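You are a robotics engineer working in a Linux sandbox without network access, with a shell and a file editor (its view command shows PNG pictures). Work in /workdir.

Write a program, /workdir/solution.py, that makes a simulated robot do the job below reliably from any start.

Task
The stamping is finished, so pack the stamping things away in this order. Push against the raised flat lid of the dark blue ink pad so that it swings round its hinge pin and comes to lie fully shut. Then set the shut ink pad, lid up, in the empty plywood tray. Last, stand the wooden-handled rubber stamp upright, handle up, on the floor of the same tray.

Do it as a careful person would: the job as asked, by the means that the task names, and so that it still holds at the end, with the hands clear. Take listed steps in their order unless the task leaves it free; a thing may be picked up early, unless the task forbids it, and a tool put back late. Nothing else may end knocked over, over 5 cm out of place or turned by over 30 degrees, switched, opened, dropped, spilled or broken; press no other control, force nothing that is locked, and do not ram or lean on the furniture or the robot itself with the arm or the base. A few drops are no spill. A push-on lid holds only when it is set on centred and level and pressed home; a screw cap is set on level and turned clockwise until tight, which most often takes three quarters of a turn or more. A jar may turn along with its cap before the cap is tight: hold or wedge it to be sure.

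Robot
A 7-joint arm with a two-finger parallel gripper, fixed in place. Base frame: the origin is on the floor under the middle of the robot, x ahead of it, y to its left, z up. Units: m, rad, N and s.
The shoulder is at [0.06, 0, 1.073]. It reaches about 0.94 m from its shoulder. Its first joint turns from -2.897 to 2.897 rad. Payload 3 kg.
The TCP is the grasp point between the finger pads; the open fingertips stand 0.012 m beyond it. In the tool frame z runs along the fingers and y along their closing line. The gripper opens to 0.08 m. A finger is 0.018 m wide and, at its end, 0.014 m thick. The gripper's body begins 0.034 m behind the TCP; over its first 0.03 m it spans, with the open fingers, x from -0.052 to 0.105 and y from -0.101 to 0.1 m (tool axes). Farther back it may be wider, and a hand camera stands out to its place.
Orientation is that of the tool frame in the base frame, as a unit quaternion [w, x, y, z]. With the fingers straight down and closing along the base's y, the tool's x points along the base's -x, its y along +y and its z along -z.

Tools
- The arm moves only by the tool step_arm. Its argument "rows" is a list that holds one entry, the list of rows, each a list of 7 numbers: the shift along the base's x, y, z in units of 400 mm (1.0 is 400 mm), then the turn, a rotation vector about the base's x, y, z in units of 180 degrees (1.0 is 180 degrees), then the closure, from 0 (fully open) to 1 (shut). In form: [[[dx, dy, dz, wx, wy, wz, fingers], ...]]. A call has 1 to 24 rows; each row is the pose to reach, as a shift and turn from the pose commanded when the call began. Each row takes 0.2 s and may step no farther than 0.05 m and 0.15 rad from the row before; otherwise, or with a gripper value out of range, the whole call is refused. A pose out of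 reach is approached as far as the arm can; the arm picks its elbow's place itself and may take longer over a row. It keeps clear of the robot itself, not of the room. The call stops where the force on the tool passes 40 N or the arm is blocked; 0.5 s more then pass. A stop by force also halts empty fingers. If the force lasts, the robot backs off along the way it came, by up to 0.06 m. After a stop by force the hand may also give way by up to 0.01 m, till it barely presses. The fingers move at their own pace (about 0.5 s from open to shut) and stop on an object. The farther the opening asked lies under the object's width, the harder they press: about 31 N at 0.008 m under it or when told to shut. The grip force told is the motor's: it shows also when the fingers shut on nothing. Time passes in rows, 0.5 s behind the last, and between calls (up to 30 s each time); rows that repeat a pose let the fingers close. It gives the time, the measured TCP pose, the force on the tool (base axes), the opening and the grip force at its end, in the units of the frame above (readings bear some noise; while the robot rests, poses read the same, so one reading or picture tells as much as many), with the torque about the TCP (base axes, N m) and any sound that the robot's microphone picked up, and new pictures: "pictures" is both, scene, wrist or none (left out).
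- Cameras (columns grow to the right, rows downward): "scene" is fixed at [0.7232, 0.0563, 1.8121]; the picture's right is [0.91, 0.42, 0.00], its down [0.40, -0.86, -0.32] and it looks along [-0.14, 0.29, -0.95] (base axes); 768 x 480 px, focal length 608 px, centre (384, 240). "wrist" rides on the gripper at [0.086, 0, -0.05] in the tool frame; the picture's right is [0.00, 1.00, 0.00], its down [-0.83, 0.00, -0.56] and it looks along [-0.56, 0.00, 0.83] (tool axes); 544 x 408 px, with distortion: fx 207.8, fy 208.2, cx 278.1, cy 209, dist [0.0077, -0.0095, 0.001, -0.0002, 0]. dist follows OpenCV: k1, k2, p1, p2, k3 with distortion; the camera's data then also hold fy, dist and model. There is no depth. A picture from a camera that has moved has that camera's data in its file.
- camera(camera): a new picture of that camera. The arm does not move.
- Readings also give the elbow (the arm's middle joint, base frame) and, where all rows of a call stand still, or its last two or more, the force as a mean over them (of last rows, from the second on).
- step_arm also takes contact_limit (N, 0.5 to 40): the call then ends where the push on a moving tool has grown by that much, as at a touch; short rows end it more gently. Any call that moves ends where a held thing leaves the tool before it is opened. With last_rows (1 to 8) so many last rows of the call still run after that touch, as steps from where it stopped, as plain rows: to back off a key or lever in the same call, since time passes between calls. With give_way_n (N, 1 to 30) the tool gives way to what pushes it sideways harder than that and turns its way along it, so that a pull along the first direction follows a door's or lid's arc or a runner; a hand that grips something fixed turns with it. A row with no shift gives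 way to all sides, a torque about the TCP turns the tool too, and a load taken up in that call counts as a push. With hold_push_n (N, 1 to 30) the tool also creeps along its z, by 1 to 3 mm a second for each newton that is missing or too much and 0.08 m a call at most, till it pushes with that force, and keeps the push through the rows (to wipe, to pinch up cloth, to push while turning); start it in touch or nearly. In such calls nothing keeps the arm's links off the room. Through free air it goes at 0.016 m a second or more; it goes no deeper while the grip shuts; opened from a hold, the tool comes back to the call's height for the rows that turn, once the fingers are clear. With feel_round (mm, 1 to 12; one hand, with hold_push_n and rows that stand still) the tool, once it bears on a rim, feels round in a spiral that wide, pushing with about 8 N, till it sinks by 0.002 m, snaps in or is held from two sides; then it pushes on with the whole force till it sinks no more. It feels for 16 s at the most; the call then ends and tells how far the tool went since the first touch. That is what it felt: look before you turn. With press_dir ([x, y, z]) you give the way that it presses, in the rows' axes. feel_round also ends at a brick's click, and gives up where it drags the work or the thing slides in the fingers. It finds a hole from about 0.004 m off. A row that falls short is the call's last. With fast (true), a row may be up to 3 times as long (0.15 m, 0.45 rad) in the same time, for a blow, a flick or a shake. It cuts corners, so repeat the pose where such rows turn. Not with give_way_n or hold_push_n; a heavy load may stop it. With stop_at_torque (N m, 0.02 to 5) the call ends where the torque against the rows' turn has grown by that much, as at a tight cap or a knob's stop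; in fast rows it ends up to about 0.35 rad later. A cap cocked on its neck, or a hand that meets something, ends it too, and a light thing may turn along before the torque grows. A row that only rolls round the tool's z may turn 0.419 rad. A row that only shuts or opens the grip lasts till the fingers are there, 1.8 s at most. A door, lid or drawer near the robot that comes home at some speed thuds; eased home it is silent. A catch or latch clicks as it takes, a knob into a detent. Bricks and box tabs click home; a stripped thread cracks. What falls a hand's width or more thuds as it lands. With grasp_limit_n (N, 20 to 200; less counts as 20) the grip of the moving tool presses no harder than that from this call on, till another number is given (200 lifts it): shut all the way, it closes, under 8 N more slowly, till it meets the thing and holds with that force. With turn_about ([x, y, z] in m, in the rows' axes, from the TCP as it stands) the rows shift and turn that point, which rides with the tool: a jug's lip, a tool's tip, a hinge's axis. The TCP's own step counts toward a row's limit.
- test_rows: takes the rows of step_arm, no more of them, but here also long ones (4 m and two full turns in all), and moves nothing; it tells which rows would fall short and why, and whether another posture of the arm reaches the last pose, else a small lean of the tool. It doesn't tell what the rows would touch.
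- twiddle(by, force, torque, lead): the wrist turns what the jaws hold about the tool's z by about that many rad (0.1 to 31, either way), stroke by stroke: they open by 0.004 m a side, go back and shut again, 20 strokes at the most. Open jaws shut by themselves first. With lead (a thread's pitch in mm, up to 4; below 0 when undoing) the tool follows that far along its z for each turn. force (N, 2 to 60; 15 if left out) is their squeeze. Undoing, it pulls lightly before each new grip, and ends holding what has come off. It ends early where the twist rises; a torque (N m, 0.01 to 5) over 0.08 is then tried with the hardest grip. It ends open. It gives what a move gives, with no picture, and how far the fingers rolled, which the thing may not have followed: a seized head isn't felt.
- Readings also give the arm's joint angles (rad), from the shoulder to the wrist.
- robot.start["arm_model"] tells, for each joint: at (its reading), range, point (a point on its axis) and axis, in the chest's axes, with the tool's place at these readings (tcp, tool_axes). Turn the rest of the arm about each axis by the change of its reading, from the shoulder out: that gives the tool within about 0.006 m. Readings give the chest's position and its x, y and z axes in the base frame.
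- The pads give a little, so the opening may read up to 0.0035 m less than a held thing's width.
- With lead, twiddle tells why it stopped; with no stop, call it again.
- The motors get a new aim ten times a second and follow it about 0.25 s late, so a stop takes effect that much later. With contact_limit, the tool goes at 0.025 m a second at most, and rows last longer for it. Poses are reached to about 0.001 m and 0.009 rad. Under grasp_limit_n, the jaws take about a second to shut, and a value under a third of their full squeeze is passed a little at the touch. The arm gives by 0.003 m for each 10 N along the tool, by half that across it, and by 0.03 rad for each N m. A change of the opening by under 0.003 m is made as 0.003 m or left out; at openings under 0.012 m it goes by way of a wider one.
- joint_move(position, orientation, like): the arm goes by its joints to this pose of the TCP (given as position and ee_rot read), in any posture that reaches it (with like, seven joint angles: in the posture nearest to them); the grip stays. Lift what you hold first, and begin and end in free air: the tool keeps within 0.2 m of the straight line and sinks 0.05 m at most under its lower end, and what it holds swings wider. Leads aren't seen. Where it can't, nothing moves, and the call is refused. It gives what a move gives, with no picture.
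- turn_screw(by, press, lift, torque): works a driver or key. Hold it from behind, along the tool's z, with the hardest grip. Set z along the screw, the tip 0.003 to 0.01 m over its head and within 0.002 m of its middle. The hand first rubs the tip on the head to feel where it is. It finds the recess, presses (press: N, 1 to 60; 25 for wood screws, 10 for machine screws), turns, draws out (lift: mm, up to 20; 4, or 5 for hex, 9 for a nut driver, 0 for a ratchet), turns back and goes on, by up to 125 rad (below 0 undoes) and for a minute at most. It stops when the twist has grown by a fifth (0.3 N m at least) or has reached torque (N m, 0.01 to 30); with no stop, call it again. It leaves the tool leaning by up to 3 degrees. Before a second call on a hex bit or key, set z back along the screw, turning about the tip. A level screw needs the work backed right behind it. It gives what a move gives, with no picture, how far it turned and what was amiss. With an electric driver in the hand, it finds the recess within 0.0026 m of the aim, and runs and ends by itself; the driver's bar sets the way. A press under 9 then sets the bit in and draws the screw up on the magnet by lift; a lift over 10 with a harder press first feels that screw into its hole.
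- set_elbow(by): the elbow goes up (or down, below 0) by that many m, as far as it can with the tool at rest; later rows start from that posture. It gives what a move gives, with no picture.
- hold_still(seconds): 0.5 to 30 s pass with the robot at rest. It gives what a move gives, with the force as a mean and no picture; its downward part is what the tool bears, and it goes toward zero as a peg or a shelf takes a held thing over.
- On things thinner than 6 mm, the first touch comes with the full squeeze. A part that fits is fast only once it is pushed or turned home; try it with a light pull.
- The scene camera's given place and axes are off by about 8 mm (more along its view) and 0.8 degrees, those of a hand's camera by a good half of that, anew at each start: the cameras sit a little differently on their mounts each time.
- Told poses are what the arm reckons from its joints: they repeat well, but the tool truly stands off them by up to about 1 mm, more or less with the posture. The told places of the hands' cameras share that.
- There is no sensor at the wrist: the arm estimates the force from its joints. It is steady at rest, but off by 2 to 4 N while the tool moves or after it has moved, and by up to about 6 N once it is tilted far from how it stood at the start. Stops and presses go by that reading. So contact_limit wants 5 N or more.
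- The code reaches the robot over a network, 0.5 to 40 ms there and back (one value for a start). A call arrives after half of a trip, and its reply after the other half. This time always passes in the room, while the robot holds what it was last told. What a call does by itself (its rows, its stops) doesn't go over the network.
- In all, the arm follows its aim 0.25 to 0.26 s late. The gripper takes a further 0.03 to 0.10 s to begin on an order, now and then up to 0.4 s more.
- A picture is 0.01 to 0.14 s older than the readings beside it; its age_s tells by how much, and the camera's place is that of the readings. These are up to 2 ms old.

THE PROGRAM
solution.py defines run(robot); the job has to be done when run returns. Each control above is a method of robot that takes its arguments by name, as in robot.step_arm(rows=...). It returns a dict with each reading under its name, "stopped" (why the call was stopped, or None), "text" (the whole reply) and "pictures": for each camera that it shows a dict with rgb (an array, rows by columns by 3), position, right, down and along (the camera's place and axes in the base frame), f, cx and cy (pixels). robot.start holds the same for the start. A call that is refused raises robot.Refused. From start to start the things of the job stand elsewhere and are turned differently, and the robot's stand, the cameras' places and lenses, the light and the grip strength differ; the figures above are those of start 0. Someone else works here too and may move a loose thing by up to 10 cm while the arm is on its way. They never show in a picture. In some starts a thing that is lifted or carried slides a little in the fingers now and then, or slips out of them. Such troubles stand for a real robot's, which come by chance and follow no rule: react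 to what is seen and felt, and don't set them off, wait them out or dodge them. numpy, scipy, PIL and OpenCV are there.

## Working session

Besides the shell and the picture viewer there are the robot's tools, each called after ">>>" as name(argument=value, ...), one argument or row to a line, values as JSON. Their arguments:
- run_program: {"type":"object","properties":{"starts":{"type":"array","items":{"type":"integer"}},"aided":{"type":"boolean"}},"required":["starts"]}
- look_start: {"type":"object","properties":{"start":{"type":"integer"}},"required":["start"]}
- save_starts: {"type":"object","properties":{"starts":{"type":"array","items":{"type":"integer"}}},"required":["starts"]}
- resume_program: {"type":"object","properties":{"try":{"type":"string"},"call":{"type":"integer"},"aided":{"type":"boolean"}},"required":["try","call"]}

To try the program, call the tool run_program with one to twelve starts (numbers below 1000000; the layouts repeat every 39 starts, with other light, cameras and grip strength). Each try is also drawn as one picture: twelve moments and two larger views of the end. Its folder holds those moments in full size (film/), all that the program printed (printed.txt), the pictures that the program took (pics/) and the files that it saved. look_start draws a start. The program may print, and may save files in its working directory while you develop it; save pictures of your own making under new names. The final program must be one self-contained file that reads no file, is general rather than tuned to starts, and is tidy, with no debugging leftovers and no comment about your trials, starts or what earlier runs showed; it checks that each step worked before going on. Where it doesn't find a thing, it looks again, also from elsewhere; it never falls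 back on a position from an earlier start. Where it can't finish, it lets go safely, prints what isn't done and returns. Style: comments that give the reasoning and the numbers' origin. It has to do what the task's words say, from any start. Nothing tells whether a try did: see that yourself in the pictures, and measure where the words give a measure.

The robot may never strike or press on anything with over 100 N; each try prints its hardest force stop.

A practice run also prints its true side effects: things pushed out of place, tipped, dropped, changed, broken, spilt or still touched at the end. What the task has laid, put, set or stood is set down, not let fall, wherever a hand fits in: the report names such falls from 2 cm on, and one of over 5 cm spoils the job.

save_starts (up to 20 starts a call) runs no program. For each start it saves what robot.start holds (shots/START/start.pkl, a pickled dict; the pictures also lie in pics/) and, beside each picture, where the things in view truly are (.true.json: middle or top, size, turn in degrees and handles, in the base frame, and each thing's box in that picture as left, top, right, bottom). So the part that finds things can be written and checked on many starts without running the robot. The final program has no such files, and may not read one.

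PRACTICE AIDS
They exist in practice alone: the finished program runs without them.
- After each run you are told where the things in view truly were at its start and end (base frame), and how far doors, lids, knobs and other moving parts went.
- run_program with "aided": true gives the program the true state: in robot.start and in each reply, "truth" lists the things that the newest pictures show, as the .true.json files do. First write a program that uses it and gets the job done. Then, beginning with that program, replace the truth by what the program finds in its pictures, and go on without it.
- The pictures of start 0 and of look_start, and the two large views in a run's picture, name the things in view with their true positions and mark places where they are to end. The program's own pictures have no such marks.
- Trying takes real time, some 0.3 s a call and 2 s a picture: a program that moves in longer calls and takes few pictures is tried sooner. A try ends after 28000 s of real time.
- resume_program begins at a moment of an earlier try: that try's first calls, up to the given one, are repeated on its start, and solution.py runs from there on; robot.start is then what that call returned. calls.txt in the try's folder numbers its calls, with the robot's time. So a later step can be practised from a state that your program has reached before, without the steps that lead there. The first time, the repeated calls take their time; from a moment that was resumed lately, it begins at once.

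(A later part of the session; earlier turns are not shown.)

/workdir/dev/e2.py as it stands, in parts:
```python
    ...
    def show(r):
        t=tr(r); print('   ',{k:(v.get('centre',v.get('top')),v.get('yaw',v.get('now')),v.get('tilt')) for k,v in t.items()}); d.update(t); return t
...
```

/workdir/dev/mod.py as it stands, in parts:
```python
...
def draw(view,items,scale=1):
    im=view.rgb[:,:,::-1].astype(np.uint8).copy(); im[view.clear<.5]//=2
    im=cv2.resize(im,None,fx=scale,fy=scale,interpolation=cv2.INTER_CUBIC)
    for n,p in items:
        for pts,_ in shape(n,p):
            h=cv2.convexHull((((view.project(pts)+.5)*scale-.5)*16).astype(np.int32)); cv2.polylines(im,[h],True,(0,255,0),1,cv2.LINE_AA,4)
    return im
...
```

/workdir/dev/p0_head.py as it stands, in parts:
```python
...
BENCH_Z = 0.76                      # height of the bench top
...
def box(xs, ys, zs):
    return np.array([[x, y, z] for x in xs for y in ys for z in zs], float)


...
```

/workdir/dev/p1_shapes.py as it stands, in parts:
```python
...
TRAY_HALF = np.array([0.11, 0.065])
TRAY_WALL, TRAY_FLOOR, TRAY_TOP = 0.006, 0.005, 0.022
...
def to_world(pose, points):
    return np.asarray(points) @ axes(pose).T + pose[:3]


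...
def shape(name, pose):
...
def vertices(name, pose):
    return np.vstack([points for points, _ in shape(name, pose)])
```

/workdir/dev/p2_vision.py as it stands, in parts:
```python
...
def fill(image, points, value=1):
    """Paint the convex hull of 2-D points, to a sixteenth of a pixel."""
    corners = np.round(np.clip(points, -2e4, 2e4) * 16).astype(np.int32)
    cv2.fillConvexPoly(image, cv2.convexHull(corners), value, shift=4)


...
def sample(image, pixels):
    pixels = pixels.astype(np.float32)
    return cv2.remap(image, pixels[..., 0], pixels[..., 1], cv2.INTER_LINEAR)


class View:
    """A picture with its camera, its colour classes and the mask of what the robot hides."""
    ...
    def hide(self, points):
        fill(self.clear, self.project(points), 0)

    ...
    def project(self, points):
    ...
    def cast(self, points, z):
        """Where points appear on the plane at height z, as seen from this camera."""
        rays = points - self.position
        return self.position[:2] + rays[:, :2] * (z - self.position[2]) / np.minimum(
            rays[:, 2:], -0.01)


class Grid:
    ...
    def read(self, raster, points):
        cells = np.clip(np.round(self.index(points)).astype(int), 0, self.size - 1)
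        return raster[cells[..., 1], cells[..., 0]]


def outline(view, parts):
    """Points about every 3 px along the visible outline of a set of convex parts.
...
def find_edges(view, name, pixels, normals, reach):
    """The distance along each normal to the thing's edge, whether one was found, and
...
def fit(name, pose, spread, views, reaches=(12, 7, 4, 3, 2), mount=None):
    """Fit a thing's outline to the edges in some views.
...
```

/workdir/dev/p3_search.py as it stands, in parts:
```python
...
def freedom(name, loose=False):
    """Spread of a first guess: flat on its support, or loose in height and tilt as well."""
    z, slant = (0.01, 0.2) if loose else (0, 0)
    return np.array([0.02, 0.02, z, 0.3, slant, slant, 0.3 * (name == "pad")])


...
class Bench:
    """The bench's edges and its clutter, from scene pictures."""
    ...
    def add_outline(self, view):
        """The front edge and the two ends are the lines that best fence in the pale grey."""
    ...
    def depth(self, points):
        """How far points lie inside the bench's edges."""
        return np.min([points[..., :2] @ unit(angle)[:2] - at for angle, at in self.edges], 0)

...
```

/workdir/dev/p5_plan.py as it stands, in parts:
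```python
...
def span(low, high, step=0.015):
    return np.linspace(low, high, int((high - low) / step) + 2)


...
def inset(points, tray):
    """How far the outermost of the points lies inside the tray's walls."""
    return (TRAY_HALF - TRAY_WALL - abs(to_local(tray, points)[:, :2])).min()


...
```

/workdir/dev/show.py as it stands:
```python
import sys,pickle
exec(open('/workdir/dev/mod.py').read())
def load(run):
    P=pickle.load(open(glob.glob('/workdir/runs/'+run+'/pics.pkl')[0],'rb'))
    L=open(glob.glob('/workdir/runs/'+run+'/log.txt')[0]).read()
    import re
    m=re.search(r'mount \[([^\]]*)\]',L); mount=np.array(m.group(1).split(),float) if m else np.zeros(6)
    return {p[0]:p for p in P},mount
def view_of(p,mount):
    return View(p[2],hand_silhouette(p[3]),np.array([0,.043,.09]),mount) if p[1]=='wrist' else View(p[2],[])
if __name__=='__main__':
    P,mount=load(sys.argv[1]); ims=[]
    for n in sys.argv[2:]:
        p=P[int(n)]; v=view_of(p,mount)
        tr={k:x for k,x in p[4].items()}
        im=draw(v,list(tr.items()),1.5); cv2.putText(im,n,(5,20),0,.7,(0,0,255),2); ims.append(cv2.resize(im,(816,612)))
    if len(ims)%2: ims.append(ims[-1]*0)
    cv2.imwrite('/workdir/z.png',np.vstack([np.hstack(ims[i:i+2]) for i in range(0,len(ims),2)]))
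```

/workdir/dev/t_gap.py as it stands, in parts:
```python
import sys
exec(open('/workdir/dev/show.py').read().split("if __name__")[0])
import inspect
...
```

View /workdir/z.png

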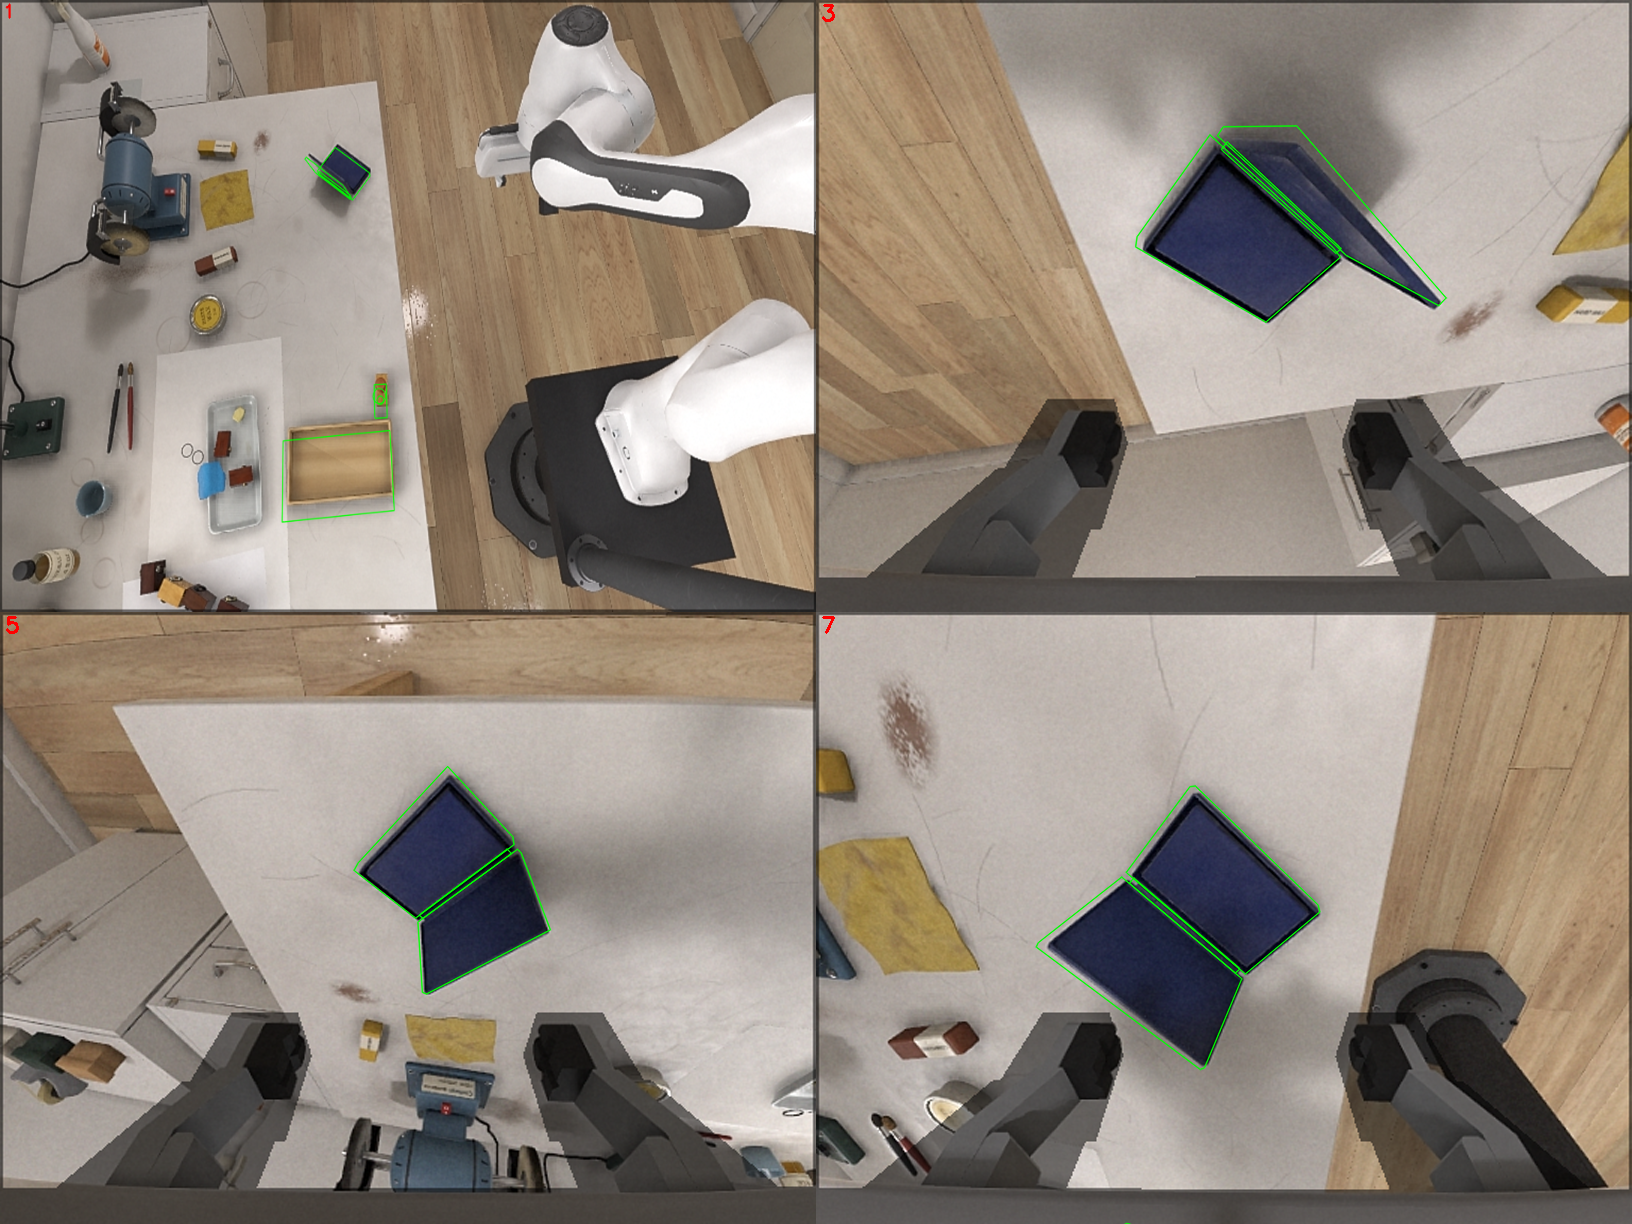

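```bash
cd /workdir && for s in 48 49 52; do echo == $s; grep -E "mount|fit tray|^!|gapes" runs/008_start$s/log.txt | cut -c1-200; done
```

```text
== 48
  mount [ 0.0005 -0.0012 -0.0046  0.0045 -0.005  -0.003 ] pad(0.832 0.194 0.760 y-114 t0 l104.7) E[1.0 -0.9 0.0 y-0.2 L105.0]
     fit tray n1 share 0.88 tint,vis 0.98 1.00 tray(0.382 0.526 0.760 y74 t0) E[0.7 -0.7 0.0 y-0.1]
! pack_pad: the pad slipped out of the fingers
     fit tray n1 share 0.90 tint,vis 0.98 1.00 tray(0.382 0.526 0.760 y74 t0) E[1.4 -1.0 0.0 y-0.1]
  gapes#60 False pad(0.372 0.491 0.796 y-106 t0 l0.0) E[0.4 -0.7 -0.2 y-0.1 L0.0 T1]
     fit tray n1 share 0.50 tint,vis 0.94 0.43 tray(0.382 0.527 0.760 y74 t0) E[0.6 -0.1 0.0 y0.1]
! pack_pad: the tray is no longer where it was
     fit tray n1 share 0.81 tint,vis 0.98 1.00 tray(0.382 0.526 0.760 y74 t0) E[0.9 -1.3 0.0 y-0.1]
     fit tray n1 share 0.81 tint,vis 0.98 1.00 tray(0.382 0.526 0.760 y74 t0) E[0.9 -1.3 0.0 y-0.1]
  gapes#93 True pad(0.372 0.491 0.796 y-107 t0 l0.0) E[-0.0 -0.5 2.9 y-0.5 L4.8 T4]
! pack_pad: the lid has come ajar in the fingers
     fit tray n1 share 0.88 tint,vis 0.99 1.00 tray(0.382 0.526 0.760 y74 t0) E[1.4 -1.0 0.0 y-0.1]
     fit tray n1 share 0.57 tint,vis 0.98 0.94 tray(0.382 0.526 0.760 y74 t0) E[0.8 -0.8 0.0 y0.1]
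     fit tray n1 share 0.56 tint,vis 0.98 0.94 tray(0.382 0.526 0.760 y74 t0) E[0.8 -0.8 0.0 y0.0]
     fit tray n1 share 0.56 tint,vis 0.98 0.94 tray(0.382 0.526 0.760 y74 t0) E[0.7 -0.5 0.0 y0.0]
     fit tray n1 share 0.56 tint,vis 0.98 0.94 tray(0.382 0.526 0.760 y74 t0) E[0.7 -0.5 0.0 y0.0]
  gapes#124 False pad(0.373 0.492 0.797 y-106 t0 l0.0) E[0.2 -0.5 0.5 y-0.0 L0.0]
     fit tray n1 share 0.54 tint,vis 0.95 0.43 tray(0.382 0.527 0.760 y74 t0) E[0.6 -0.2 0.0 y0.1]
! pack_pad: the tray is no longer where it was
     fit tray n1 share 0.89 tint,vis 0.98 1.00 tray(0.382 0.526 0.760 y74 t0) E[1.3 -1.2 0.0 y-0.1]
     fit tray n1 share 0.57 tint,vis 0.98 0.94 tray(0.382 0.526 0.760 y74 t0) E[0.9 -0.9 0.0 y0.1]
     fit tray n1 share 0.57 tint,vis 0.98 0.94 tray(0.382 0.526 0.760 y74 t0) E[0.9 -0.9 0.0 y0.1]
     fit tray n1 share 0.56 tint,vis 0.98 0.94 tray(0.382 0.526 0.760 y74 t0) E[0.7 -0.6 0.0 y0.1]
     fit tray n1 share 0.56 tint,vis 0.98 0.94 tray(0.382 0.526 0.760 y74 t0) E[0.7 -0.6 0.0 y0.1]
! pack_pad: the pad slipped out of the fingers
     fit tray n1 share 0.89 tint,vis 0.98 1.00 tray(0.382 0.526 0.760 y74 t0) E[1.4 -1.1 0.0 y-0.1]
     fit tray n1 share 0.55 tint,vis 0.98 0.95 tray(0.382 0.526 0.760 y74 t0) E[0.8 -1.1 0.0 y0.1]
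     fit tray n1 share 0.55 tint,vis 0.98 0.95 tray(0.382 0.526 0.760 y74 t0) E[0.8 -1.1 0.0 y0.1]
     fit tray n1 share 0.59 tint,vis 0.97 0.99 tray(0.382 0.526 0.760 y74 t0) E[0.7 -0.8 0.0 y0.1]
     fit tray n1 share 0.59 tint,vis 0.97 0.99 tray(0.382 0.526 0.760 y74 t0) E[0.7 -0.8 0.0 y0.1]
  gapes#179 False pad(0.373 0.492 0.796 y-106 t0 l0.0) E[0.7 0.3 0.1 y-0.3 L0.0]
     fit tray n1 share 0.51 tint,vis 0.95 0.43 tray(0.382 0.527 0.760 y74 t0) E[0.8 -0.3 0.0 y-0.0]
! pack_pad: the tray is no longer where it was
     fit tray n1 share 0.90 tint,vis 0.98 1.00 tray(0.382 0.526 0.760 y74 t0) E[1.4 -1.0 0.0 y-0.1]
     fit tray n1 share 0.57 tint,vis 0.98 0.95 tray(0.382 0.526 0.760 y74 t0) E[1.0 -0.6 0.0 y0.0]
     fit tray n1 share 0.57 tint,vis 0.98 0.95 tray(0.382 0.526 0.760 y74 t0) E[1.0 -0.6 0.0 y0.0]
     fit tray n1 share 0.57 tint,vis 0.98 0.95 tray(0.382 0.526 0.760 y74 t0) E[0.8 -0.7 0.0 y0.1]
     fit tray n1 share 0.57 tint,vis 0.98 0.95 tray(0.382 0.526 0.760 y74 t0) E[0.8 -0.7 0.0 y0.1]
  gapes#211 False pad(0.373 0.492 0.796 y-106 t0 l0.0) E[0.6 -0.0 -0.7 y-0.1 L0.3]
     fit tray n1 share 0.54 tint,vis 0.94 0.43 tray(0.382 0.527 0.760 y74 t0) E[0.6 -0.4 0.0 y0.1]
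! pack_pad: the tray is no longer where it was
     fit tray n1 share 0.90 tint,vis 0.98 1.00 tray(0.382 0.526 0.760 y74 t0) E[1.2 -1.2 0.0 y-0.1]
     fit tray n1 share 0.55 tint,vis 0.98 0.95 tray(0.382 0.526 0.760 y74 t0) E[1.1 -1.0 0.0 y-0.1]
     fit tray n1 share 0.65 tint,vis 0.98 0.95 tray(0.382 0.526 0.760 y74 t0) E[1.4 -1.1 0.0 y-0.3]
     fit tray n1 share 0.57 tint,vis 0.98 0.95 tray(0.382 0.526 0.760 y74 t0) E[0.8 -0.8 0.0 y0.1]
     fit tray n1 share 0.56 tint,vis 0.98 0.95 tray(0.382 0.526 0.760 y74 t0) E[0.8 -0.8 0.0 y0.1]
  gapes#242 False pad(0.372 0.491 0.796 y-106 t0 l0.0) E[-0.6 -1.1 0.0 y0.6 L0.0]
     fit tray n1 share 0.50 tint,vis 0.94 0.43 tray(0.382 0.527 0.760 y74 t0) E[0.6 -0.3 0.0 y-0.0]
! pack_pad: the tray is no longer where it was
     fit tray n1 share 0.89 tint,vis 0.99 1.00 tray(0.382 0.526 0.760 y74 t0) E[1.3 -1.3 0.0 y-0.1]
     fit tray n1 share 0.56 tint,vis 0.98 0.95 tray(0.382 0.526 0.760 y74 t0) E[1.1 -0.8 0.0 y-0.0]
     fit tray n1 share 0.57 tint,vis 0.98 0.95 tray(0.382 0.526 0.760 y74 t0) E[1.2 -0.8 0.0 y-0.1]
     fit tray n1 share 0.68 tint,vis 0.98 0.95 tray(0.384 0.526 0.760 y73 t0) E[3.3 -1.0 0.0 y-1.5]
     fit tray n1 share 0.68 tint,vis 0.98 0.95 tray(0.384 0.526 0.760 y73 t0) E[3.4 -1.0 0.0 y-1.5]
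  gapes#273 True pad(0.372 0.492 0.795 y-106 t0 l0.0) E[-3.7 0.5 16.4 y0.2 L25.6 T22]
! pack_pad: the lid has come ajar in the fingers
     fit tray n1 share 0.89 tint,vis 0.99 1.00 tray(0.382 0.526 0.760 y74 t0) E[1.4 -1.1 0.0 y-0.1]
     fit tray n1 share 0.56 tint,vis 0.98 0.94 tray(0.382 0.526 0.760 y74 t0) E[0.8 -1.0 0.0 y0.1]
     fit tray n1 share 0.56 tint,vis 0.98 0.94 tray(0.382 0.526 0.760 y74 t0) E[0.8 -1.0 0.0 y0.1]
     fit tray n1 share 0.57 tint,vis 0.98 0.94 tray(0.382 0.526 0.760 y74 t0) E[0.7 -0.5 0.0 y0.0]
     fit tray n1 share 0.57 tint,vis 0.98 0.94 tray(0.382 0.526 0.760 y74 t0) E[0.7 -0.5 0.0 y0.0]
  gapes#304 False pad(0.373 0.492 0.796 y-106 t0 l0.0) E[0.5 -0.2 -0.4 y-0.0 L0.0]
     fit tray n1 share 0.52 tint,vis 0.93 0.43 tray(0.382 0.527 0.760 y74 t0) E[0.5 -0.4 0.0 y-0.0]
     fit tray n1 share 0.85 tint,vis 0.62 1.00 tray(0.382 0.526 0.760 y74 t0) E[1.1 -1.2 0.0 y-0.1]
     fit tray n1 share 0.85 tint,vis 0.62 1.00 tray(0.382 0.526 0.760 y74 t0) E[1.1 -1.2 0.0 y-0.1]
     fit tray n1 share 0.77 tint,vis 0.58 1.00 tray(0.382 0.526 0.760 y74 t0) E[1.0 -0.6 0.0 y-0.0]
     fit tray n1 share 0.77 tint,vis 0.58 1.00 tray(0.382 0.526 0.760 y74 t0) E[1.0 -0.6 0.0 y-0.0]
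     fit tray n1 share 0.88 tint,vis 0.69 1.00 tray(0.382 0.526 0.760 y74 t0) E[1.0 -1.0 0.0 y-0.0]
     fit tray n1 share 0.84 tint,vis 0.69 1.00 tray(0.381 0.526 0.760 y74 t0) E[0.0 -1.2 0.0 y-0.0]
     fit tray n1 share 0.84 tint,vis 0.69 1.00 tray(0.381 0.526 0.760 y74 t0) E[0.0 -1.2 0.0 y-0.0]
     fit tray n1 share 0.81 tint,vis 0.58 0.91 tray(0.381 0.525 0.760 y74 t0) E[0.3 -1.9 0.0 y-0.1]
     fit tray n1 share 0.86 tint,vis 0.62 1.00 tray(0.382 0.526 0.760 y74 t0) E[1.2 -0.9 0.0 y-0.1]
     fit tray n1 share 0.80 tint,vis 0.62 1.00 tray(0.381 0.525 0.760 y74 t0) E[0.5 -1.6 0.0 y-0.2]
     fit tray n1 share 0.80 tint,vis 0.62 1.00 tray(0.381 0.525 0.760 y74 t0) E[0.5 -1.6 0.0 y-0.2]
     fit tray n1 share 0.85 tint,vis 0.62 1.00 tray(0.382 0.526 0.760 y74 t0) E[0.5 -0.9 0.0 y-0.1]
     fit tray n1 share 0.85 tint,vis 0.62 1.00 tray(0.382 0.526 0.760 y74 t0) E[0.5 -0.9 0.0 y-0.1]
== 49
  mount [ 0.0025 -0.0005 -0.0036  0.0023 -0.0096 -0.0061] pad(0.835 0.265 0.760 y7 t0 l105.2) E[0.8 -0.4 0.0 y0.2 L105.0]
     fit tray n1 share 0.81 tint,vis 0.99 1.00 tray(0.384 0.532 0.760 y48 t0) E[1.3 -0.4 0.0 y-0.6]
     fit tray n1 share 0.81 tint,vis 0.99 1.00 tray(0.384 0.532 0.760 y48 t0) E[1.3 -0.4 0.0 y-0.6]
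  gapes#42 False pad(0.408 0.558 0.796 y48 t0 l0.0) E[0.4 0.2 -0.7 y0.4 L0.0]
     fit tray n1 share 0.37 tint,vis 0.99 0.40 tray(0.383 0.532 0.760 y49 t0) E[0.5 0.3 0.0 y0.3]
! pack_pad: the tray is no longer where it was
     fit tray n1 share 0.75 tint,vis 0.99 1.00 tray(0.383 0.531 0.760 y48 t0) E[-0.4 -1.0 0.0 y-0.7]
     fit tray n1 share 0.75 tint,vis 0.99 1.00 tray(0.383 0.531 0.760 y48 t0) E[-0.4 -1.0 0.0 y-0.7]
  gapes#75 False pad(0.407 0.558 0.797 y48 t0 l0.0) E[0.7 0.8 -0.4 y0.2 L0.2]
     fit tray n1 share 0.64 tint,vis 0.99 0.39 tray(0.382 0.531 0.760 y49 t0) E[-0.9 -0.7 0.0 y0.4]
     fit tray n1 share 0.76 tint,vis 0.77 1.00 tray(0.382 0.530 0.760 y48 t0) E[-0.7 -1.6 0.0 y-0.8]
     fit tray n1 share 0.66 tint,vis 0.89 0.52 tray(0.312 0.452 0.760 y48 t0) E[-70.6 -80.0 0.0 y-0.6]
     fit tray n1 share 1.00 tint,vis 0.75 0.99 tray(0.382 0.531 0.760 y48 t0) E[-0.7 -1.1 0.0 y-0.7]
     fit tray n1 share 0.78 tint,vis 0.69 1.00 tray(0.383 0.532 0.760 y48 t0) E[0.0 0.4 0.0 y-0.6]
     fit tray n1 share 0.78 tint,vis 0.69 1.00 tray(0.383 0.532 0.760 y48 t0) E[0.0 0.4 0.0 y-0.6]
     fit tray n1 share 0.78 tint,vis 0.72 1.00 tray(0.383 0.532 0.760 y48 t0) E[0.5 -0.4 0.0 y0.4]
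     fit tray n1 share 0.78 tint,vis 0.72 1.00 tray(0.383 0.532 0.760 y48 t0) E[0.5 -0.4 0.0 y0.5]
     fit tray n1 share 0.92 tint,vis 0.83 0.69 tray(0.383 0.532 0.760 y48 t0) E[-0.2 0.4 0.0 y0.4]
     fit tray n1 share 0.77 tint,vis 0.73 1.00 tray(0.382 0.531 0.760 y48 t0) E[-0.8 -0.9 0.0 y-0.6]
     fit tray n1 share 0.58 tint,vis 0.87 0.82 tray(0.318 0.459 0.760 y48 t0) E[-65.0 -73.2 0.0 y-0.5]
     fit tray n1 share 0.95 tint,vis 0.70 0.97 tray(0.383 0.532 0.760 y48 t0) E[0.2 0.2 0.0 y-0.6]
     fit tray n1 share 0.85 tint,vis 0.69 0.99 tray(0.382 0.532 0.760 y49 t0) E[-0.6 -0.4 0.0 y-0.4]
== 52
  mount [-0.0003 -0.0006  0.0047  0.0009  0.0062  0.0035] pad(0.830 0.204 0.760 y-61 t0 l105.4) E[0.5 0.8 0.0 y-0.3 L105.0]
     fit tray n1 share 0.87 tint,vis 0.99 1.00 tray(0.338 0.515 0.760 y89 t0) E[-0.0 2.3 0.0 y-0.9]
! pack_pad: the pad slipped out of the fingers
     fit tray n1 share 0.92 tint,vis 0.99 1.00 tray(0.338 0.514 0.760 y89 t0) E[-0.0 1.1 0.0 y-0.9]
  gapes#64 False pad(0.337 0.478 0.796 y-90 t0 l0.0) E[-0.8 -0.2 2.3 y-0.4 L1.1 T2]
     fit tray n1 share 0.48 tint,vis 0.96 0.35 tray(0.339 0.514 0.760 y89 t0) E[1.0 1.2 0.0 y-0.7]
! pack_pad: the tray is no longer where it was
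     fit tray n1 share 0.92 tint,vis 0.97 1.00 tray(0.338 0.514 0.760 y89 t0) E[-0.4 1.0 0.0 y-0.7]
! pack_pad: the pad slipped out of the fingers
     fit tray n1 share 0.93 tint,vis 0.99 1.00 tray(0.338 0.514 0.760 y89 t0) E[-0.4 1.0 0.0 y-0.7]
! pack_pad: the pad slipped out of the fingers
     fit tray n1 share 0.94 tint,vis 0.99 1.00 tray(0.337 0.514 0.760 y89 t0) E[-0.5 1.0 0.0 y-0.7]
  gapes#151 True pad(0.337 0.479 0.797 y-91 t0 l0.0) E[-0.3 1.6 2.5 y-0.6 L3.9 T3]
! pack_pad: the lid has come ajar in the fingers
     fit tray n1 share 0.94 tint,vis 0.99 1.00 tray(0.338 0.514 0.760 y89 t0) E[-0.1 0.9 0.0 y-0.7]
     fit tray n1 share 1.00 tint,vis 0.99 0.95 tray(0.336 0.517 0.760 y89 t0) E[-1.8 3.8 0.0 y-0.6]
     fit tray n1 share 1.00 tint,vis 0.99 0.96 tray(0.336 0.516 0.760 y89 t0) E[-1.7 3.5 0.0 y-0.6]
  gapes#182 False pad(0.338 0.478 0.796 y-91 t0 l0.0) E[-0.2 0.8 -0.2 y0.4 L0.1 T1]
     fit tray n1 share 0.73 tint,vis 0.88 0.42 tray(0.339 0.515 0.760 y89 t0) E[1.2 1.7 0.0 y-0.9]
     fit tray n1 share 0.93 tint,vis 0.61 1.00 tray(0.338 0.514 0.760 y89 t0) E[-0.4 0.1 0.0 y-0.6]
     fit tray n1 share 0.95 tint,vis 0.57 1.00 tray(0.338 0.515 0.760 y89 t0) E[0.0 0.9 0.0 y-0.7]
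     fit tray n1 share 0.93 tint,vis 0.69 1.00 tray(0.339 0.515 0.760 y89 t0) E[0.6 0.6 0.0 y-0.9]
     fit tray n1 share 0.89 tint,vis 0.69 1.00 tray(0.338 0.515 0.760 y89 t0) E[0.1 0.7 0.0 y-1.0]
     fit tray n1 share 0.88 tint,vis 0.49 0.60 tray(0.338 0.514 0.760 y89 t0) E[0.2 0.1 0.0 y-0.8]
     fit tray n1 share 0.90 tint,vis 0.60 1.00 tray(0.338 0.514 0.760 y89 t0) E[-0.2 0.1 0.0 y-0.7]
     fit tray n1 share 0.85 tint,vis 0.54 0.99 tray(0.338 0.515 0.760 y89 t0) E[0.4 0.7 0.0 y-0.6]
     fit tray n1 share 0.89 tint,vis 0.59 1.00 tray(0.339 0.514 0.760 y89 t0) E[0.5 0.5 0.0 y-0.8]
```

```bash
cd /workdir && cat > dev/t_aim2.py <<'E'
import sys
exec(open('/workdir/dev/show.py').read().split("if __name__")[0])
ims=[]
for run,k in [a.split(':') for a in sys.argv[1:]]:
    P,m=load(run); p=P[int(k)]; v=view_of(p,m); w=p[3]['width']; n='pad' if w>.05 else 'stamp'
    tr=p[4][n].copy(); tr[4]=0; tray=p[4]['tray']; v.hide(vertices(n,tr))
    t,sh,_=fit('tray',tray,freedom('tray')/10,[v],(7,4,2))
    im=draw(v,[],1.5)
    a,b,part,nor=outline(v,shape('tray',t)); V=vertices('tray',t); px=v.project(V[a]+part*(V[b]-V[a]))
    off,found,vis=find_edges(v,'tray',px,nor,2)
    for q,o,f,s in zip(px,off,found,vis):
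        if s: cv2.circle(im,tuple(int(x) for x in (q+.5)*1.5),2,(0,255,0) if f and abs(o)<1.6 else (255,0,0) if f else (0,0,255),-1)
    cv2.putText(im,'%s %s %.2f'%(run,k,sh),(5,20),0,.7,(0,0,255),2); ims.append(im)
if len(ims)%2: ims.append(ims[-1]*0)
cv2.imwrite('/workdir/z.png',np.vstack([np.hstack(ims[i:i+2]) for i in range(0,len(ims),2)]))
E
python3 dev/t_aim2.py 008_start48:60 008_start49:42 008_start52:64 008_start52:182
```

```text
(no output)
```

View /workdir/z.png

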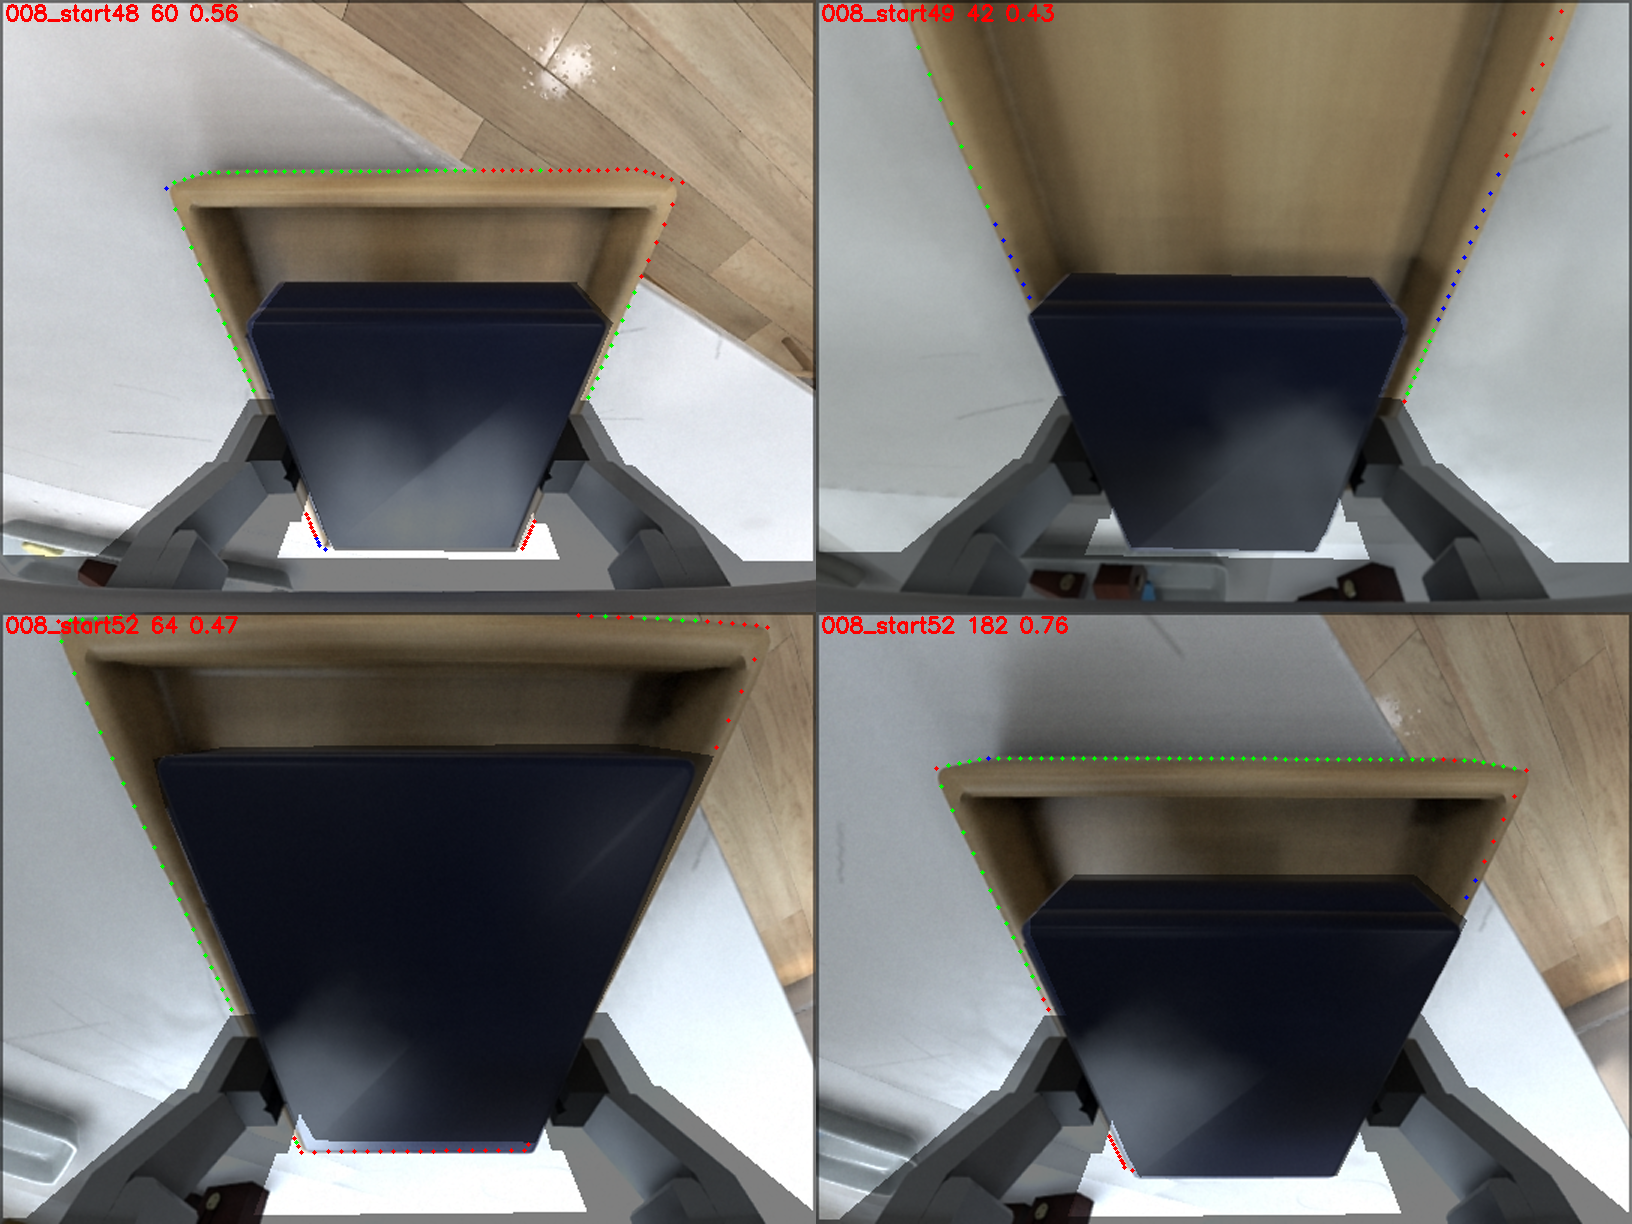

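```bash
cd /workdir && grep -E "survey|fit pad|mount" runs/008_start47/log.txt | cut -c1-230 | head; cat > dev/t_aim3.py <<'E'
import sys
exec(open('/workdir/dev/show.py').read().split("if __name__")[0])
def rim(out):
    x,y=TRAY_HALF+out
    return np.vstack([box(span(-x,x,.003),(-y,y),(TRAY_TOP-.002,)),box((-x,x),span(-y,y,.003),(TRAY_TOP-.002,))])
def tray_moved(view,tray,bench):
    wrong=seen=0; o=[]
    for out in (-.004,.004):
        pts=to_world(tray,rim(out)); px=view.project(pts)[None]
        w=(sample(view.clear,px)[0]>.99)*(np.linalg.norm(pts-view.position,axis=1)<.13)
        if out>0:
            own=np.zeros_like(view.clear); fill(own,view.project(vertices('tray',tray)))
            w=w*(bench.depth(view.cast(pts,BENCH_Z))>.03)*(sample(own,px)[0]<.01)
        bad=sample(view.colour['grey' if out<0 else 'wood'],px)[0]>.5
        o.append((bad*w).sum()/max(w.sum(),20))
    return o
for d in sorted(glob.glob('runs/00[6-8]_*')):
    P,m=load(d[5:]); b=Bench(); v0=[p for p in P.values() if p[1]=='scene'][0]; b.add_outline(View(v0[2],[])); c=0
    for k in sorted(P):
        p=P[k]; w=p[3]['width']
        if p[1]!='wrist' or not .01<w<.078 or .03<w<.07 or 'tray' not in p[4]: continue
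        n='pad' if w>.05 else 'stamp'; tr=p[4][n].copy(); tr[4]=0; tray=p[4]['tray']
        if tr[2]<.785 or inset(tr[None,:3],tray)<0: continue
        c+=1
        if c>2 and n=='pad': continue
        v=view_of(p,m); v.hide(vertices(n,tr)); o=[]
        for dx,dy,da in ((0,0,0),(.002,.002,.01),(-.002,-.002,-.01),(0,.01,0),(0,-.01,0),(0,0,.15),(.03,0,0),(-.03,0,0),(.03,.03,0)):
            old=np.r_[to_world(tray,(dx,dy,0)),tray[3]+da,0,0,0]
            o.append('%2.0f/%-2.0f'%tuple(np.minimum(99,100*np.array(tray_moved(v,old,b)))))
        print(d[-2:],n[0],*o)
E
python3 dev/t_aim3.py
```

```text
  survey tray(0.448 0.523 0.760 y174 t0) E[6.6 -1.7 0.0 y-1.1] stamp(0.628 0.281 0.760 y154 t0) E[3.7 -6.8 0.0 y-1.6] pad(0.913 0.190 0.760 y26 t0 l0.2) E[4.5 -13.4 0.0 y-0.9 L105.0]
     fit pad n3 share 0.15 tint,vis 0.14 0.99 pad(0.876 0.268 0.760 y27 t0 l9.8) E[-32.8 65.4 0.0 y0.0 L105.0]
  survey pad(0.913 0.191 0.760 y26 t0 l1.7) E[3.7 -11.8 0.0 y-1.0 L105.0]
     fit pad n3 share 0.13 tint,vis 0.15 0.99 pad(0.874 0.268 0.760 y27 t0 l8.0) E[-34.7 65.4 0.0 y-0.1 L105.0]
  survey pad(0.913 0.191 0.760 y26 t0 l106.2) E[3.9 -12.0 0.0 y-1.0 L105.0]
     fit pad n3 share 0.98 tint,vis 0.95 1.00 pad(0.908 0.202 0.760 y27 t0 l105.4) E[-1.5 -0.8 0.0 y-0.2 L105.0]
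  mount [-0.0024  0.0026 -0.0036  0.0015  0.0013  0.0017] pad(0.908 0.202 0.760 y27 t0 l105.4) E[-1.5 -0.8 0.0 y-0.2 L105.0]
     fit pad n1 share 0.96 tint,vis 0.99 1.00 pad(0.908 0.201 0.760 y27 t0 l105.8) E[-1.2 -2.1 0.0 y-0.0 L105.0]
     fit pad n1 share 1.00 tint,vis 0.97 1.00 pad(0.909 0.199 0.760 y29 t0 l1.9) E[-1.7 -1.7 0.0 y-0.2 L-0.0]
     fit pad n1 share 0.99 tint,vis 0.98 1.00 pad(0.909 0.199 0.760 y29 t0 l1.2) E[-2.1 -1.7 0.0 y-0.1 L-0.0]
t0 p  0/0   0/0   0/0  29/50 33/0  47/25  0/10 19/0  60/0 
t0 p  0/0   0/0   0/0  31/50 34/0  46/25  0/10 20/0  55/0 
t0 s  0/0   0/31  0/0   0/45 95/0   0/88  0/0   0/29  0/0 
25 p  3/0   0/24  0/0  30/16 28/18 35/42  8/13 64/0  35/20
25 p  0/0   0/19  0/0  29/15 29/17 37/42  0/13 64/0  35/0 
25 s  0/0   0/0   0/0  99/0   0/99 22/0   0/0   0/0  60/0 
28 p 15/0   1/0   0/0  36/13 33/14 41/31 60/14 52/0  75/0 
28 p  1/0   0/16  5/0  35/14 33/14 39/33  5/10 44/0  70/0 
28 s  0/0   0/0   0/0   0/0   0/85  0/0   0/0   0/0   0/99
35 p  0/0   0/26  0/0  34/28 33/12 43/40  0/12 11/0  55/0 
35 p 10/0   4/0   0/0  55/55 58/53 29/22 10/0  10/0  10/95
39 p  0/0   0/49  0/0  27/29 27/27 30/47  0/12 50/0  35/10
39 s  0/0   0/0   0/0   0/0   0/0   0/0  35/0   0/0   0/0 
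40 p  0/0   1/0   0/0  33/41 32/35 35/33 13/0   0/10 57/0 
40 s  0/0   0/0   0/0  90/0   0/99  0/25  0/0   0/0  40/0 
41 p  0/0   0/0  19/56 35/14 26/14 30/34 38/0   0/16 67/43
41 s  0/0   0/0   0/0  57/0   0/90 24/99  0/45 33/0  53/37
42 p  0/0   0/11  2/0  39/11 38/11 46/24  0/10 33/0  90/0 
42 s  0/23  0/30  0/97 70/40  0/15 33/44  0/18  0/31 61/46
43 s  0/0   0/0   0/0  65/0   0/0   0/0   0/0   0/0  20/0 
44 p  0/0   0/8   0/0  26/38 24/0  27/43  0/10 64/0  25/20
44 s  0/25  0/15  0/0   0/0  20/0   0/0  10/25  0/0   0/0 
64 p  0/0   0/0   0/0  32/38 33/27 41/50  0/11 37/0  40/5 
64 s  0/0   0/0   0/0  80/0   0/99 50/0   0/0   0/0  39/0 
74 p  0/0   0/0   0/0  33/16 35/13 51/23  0/12 24/0  65/20
74 s  0/0   0/0   0/0   0/99 99/0   0/53  0/0   0/0   0/43
31 p  1/0   9/0  12/81 31/6  32/23 35/37 62/0   5/12 88/41
31 s  0/0   0/0   0/99 99/0   0/99  0/53  0/0   0/0  99/0 
45 p  0/0   0/0   0/22 28/16 28/25 34/37 63/0   0/13 88/40
45 p  0/0   0/0   4/24 28/15 28/25 34/36 64/0   0/13 86/50
45 s  0/0   0/0   0/0  55/0   0/90 10/0   0/0   0/0   0/0 
47 p  0/0   2/0  10/0  56/49 58/43 22/25  0/0   0/0  24/90
47 p 13/0   0/0   2/0  58/49 60/44 24/23 11/0  14/0  27/90
47 s  0/0   0/0   0/0   0/0   0/0   0/0   0/0   0/0   0/0 
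48 p  0/0   0/22  0/0  11/53 29/0  28/34  0/10 22/0  25/20
48 p  0/0   8/23  0/0  11/55 28/0  26/35  0/5  23/0  25/0 
48 s  0/0   0/99  0/0   0/99 99/0   0/50  0/0   0/0   0/0 
49 p  0/0   0/0   0/0  60/48 57/55 25/26  0/0   0/0  41/91
49 p  0/0   0/0   0/0  60/48 56/54 29/22  0/0   0/0  43/83
49 s  0/0   0/0   0/0   0/0   0/0   0/0   0/0   0/0   0/0 
50 p  0/0   0/0   0/0  35/21 35/14 47/32  0/10 31/0  75/10
50 s  0/0   0/0   0/73 78/0   0/82 50/19 10/0   0/35 99/0 
51 p  0/0   0/38  0/0  32/26 30/15 35/34  4/12 41/0  45/20
51 p  6/0   0/10  0/0  32/22 31/16 35/36 18/12 45/0  45/25
51 s  0/0   0/0   0/0   0/55 60/0  35/57 47/0   0/52 10/0 
52 p  0/18  4/20  0/18 24/48 42/23 44/30  0/16  0/19 19/60
52 p  0/26  4/27  0/27  5/44 35/26 45/40  0/27 15/33 10/35
52 s  0/0   0/0   0/0   0/99 99/0   4/26  0/0   0/0   3/53
85 p 10/0   0/0   0/0  55/55 56/49 22/21 10/0  10/0  40/95
85 s  0/0   0/0   0/0   0/30 50/0  10/0   0/0   0/0   0/0 
```

```bash
cd /workdir && sed -e 's/for out in (-.004,.004)/for out in (-.005,.007)/' -e "s/o.append('%2.0f\/%-2.0f'%tuple(np.minimum(99,100\*np.array(tray_moved(v,old,b)))))/o.append('%2.0f\/%-2.0f'%(min(99,100*max(tray_moved(v,old,b))),min(99,100-100*colour_match(v,'tray',old)[0])))/" -e "s/if c>2 and n=='pad': continue/if c>2 or n!='pad': continue/" dev/t_aim3.py > dev/t_aim4.py && python3 dev/t_aim4.py
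```

```text
t0 p  0/9   0/6   0/17 48/17 35/21 43/27 17/37 21/57 60/82
t0 p  0/9   0/7   0/18 49/20 35/23 43/30 17/99 22/60 55/97
25 p  0/8   0/3   0/15 29/16 28/18 34/23 20/23 62/60 45/59
25 p  4/9   0/4   0/16 29/17 30/20 32/25 20/30 66/63 35/66
28 p  0/6   0/6  10/12 23/15 33/17 36/24 16/40 30/59 80/83
28 p  0/6   2/6  12/13 33/17 33/18 36/24 16/42 55/61 70/83
35 p  0/15  0/19  0/15 35/30 36/29 39/32 16/26 12/42 60/78
35 p  0/1   0/3   0/2  67/11 59/10 25/7   0/2   0/1  95/28
39 p  0/10  0/9   0/16 28/19 27/22 40/27 19/22 50/60 35/67
40 p  0/2   0/9   0/5  44/12 40/13 29/17 14/34 14/28 59/56
41 p  2/8   2/12  0/10 34/17 25/17 24/23 37/60 21/39 72/67
42 p  0/9   2/10  0/10 37/20 37/21 43/27 19/99 30/47 90/97
44 p  1/8   1/8   0/13 30/18 25/18 26/23 25/21 64/59 30/40
64 p  0/6   0/6   0/13 54/19 45/17 40/24 17/35 47/59 40/77
74 p  0/5   0/1   0/13 27/16 35/17 47/23 54/24 26/52 80/77
31 p  0/11  4/12  0/14 30/19 32/21 30/25 66/62 20/60 88/71
45 p  0/9   0/17  0/8  29/21 28/22 31/26 63/64 18/22 89/73
45 p  0/5   0/14  0/5  28/17 29/17 31/22 63/62 18/11 87/72
47 p  5/2   0/2   2/2  57/10 60/9  20/6   0/2   5/2  90/25
47 p  9/1   0/2   2/1  64/10 60/9  20/6   9/1   9/1  90/25
48 p  5/7   0/8   0/11 70/11 29/18 28/17 20/31 29/30 25/57
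48 p  0/9   0/11  0/12 70/13 28/20 32/20 15/44 26/31 25/66
49 p  0/1   0/1   7/1  59/9  57/9  21/6   0/1   0/1  99/24
49 p  0/0   0/1  12/1  61/9  57/9  25/6   0/0   0/0  95/25
50 p  0/10  0/5   0/16 35/21 33/20 39/25 17/9  38/58 75/64
51 p  0/8   1/10  0/14 30/21 31/20 31/26 18/32 56/60 45/74
51 p  0/7   6/8   0/13 30/18 31/18 32/24 18/22 50/58 45/63
52 p 21/6  22/6  20/6  79/9  42/19 38/19 25/65 21/3  50/74
52 p 28/16 26/12 29/22 58/16 34/28 44/30 40/40 35/49 40/55
85 p  0/0   0/2   0/1  57/10 58/9  18/5   0/1   0/1  99/27
```

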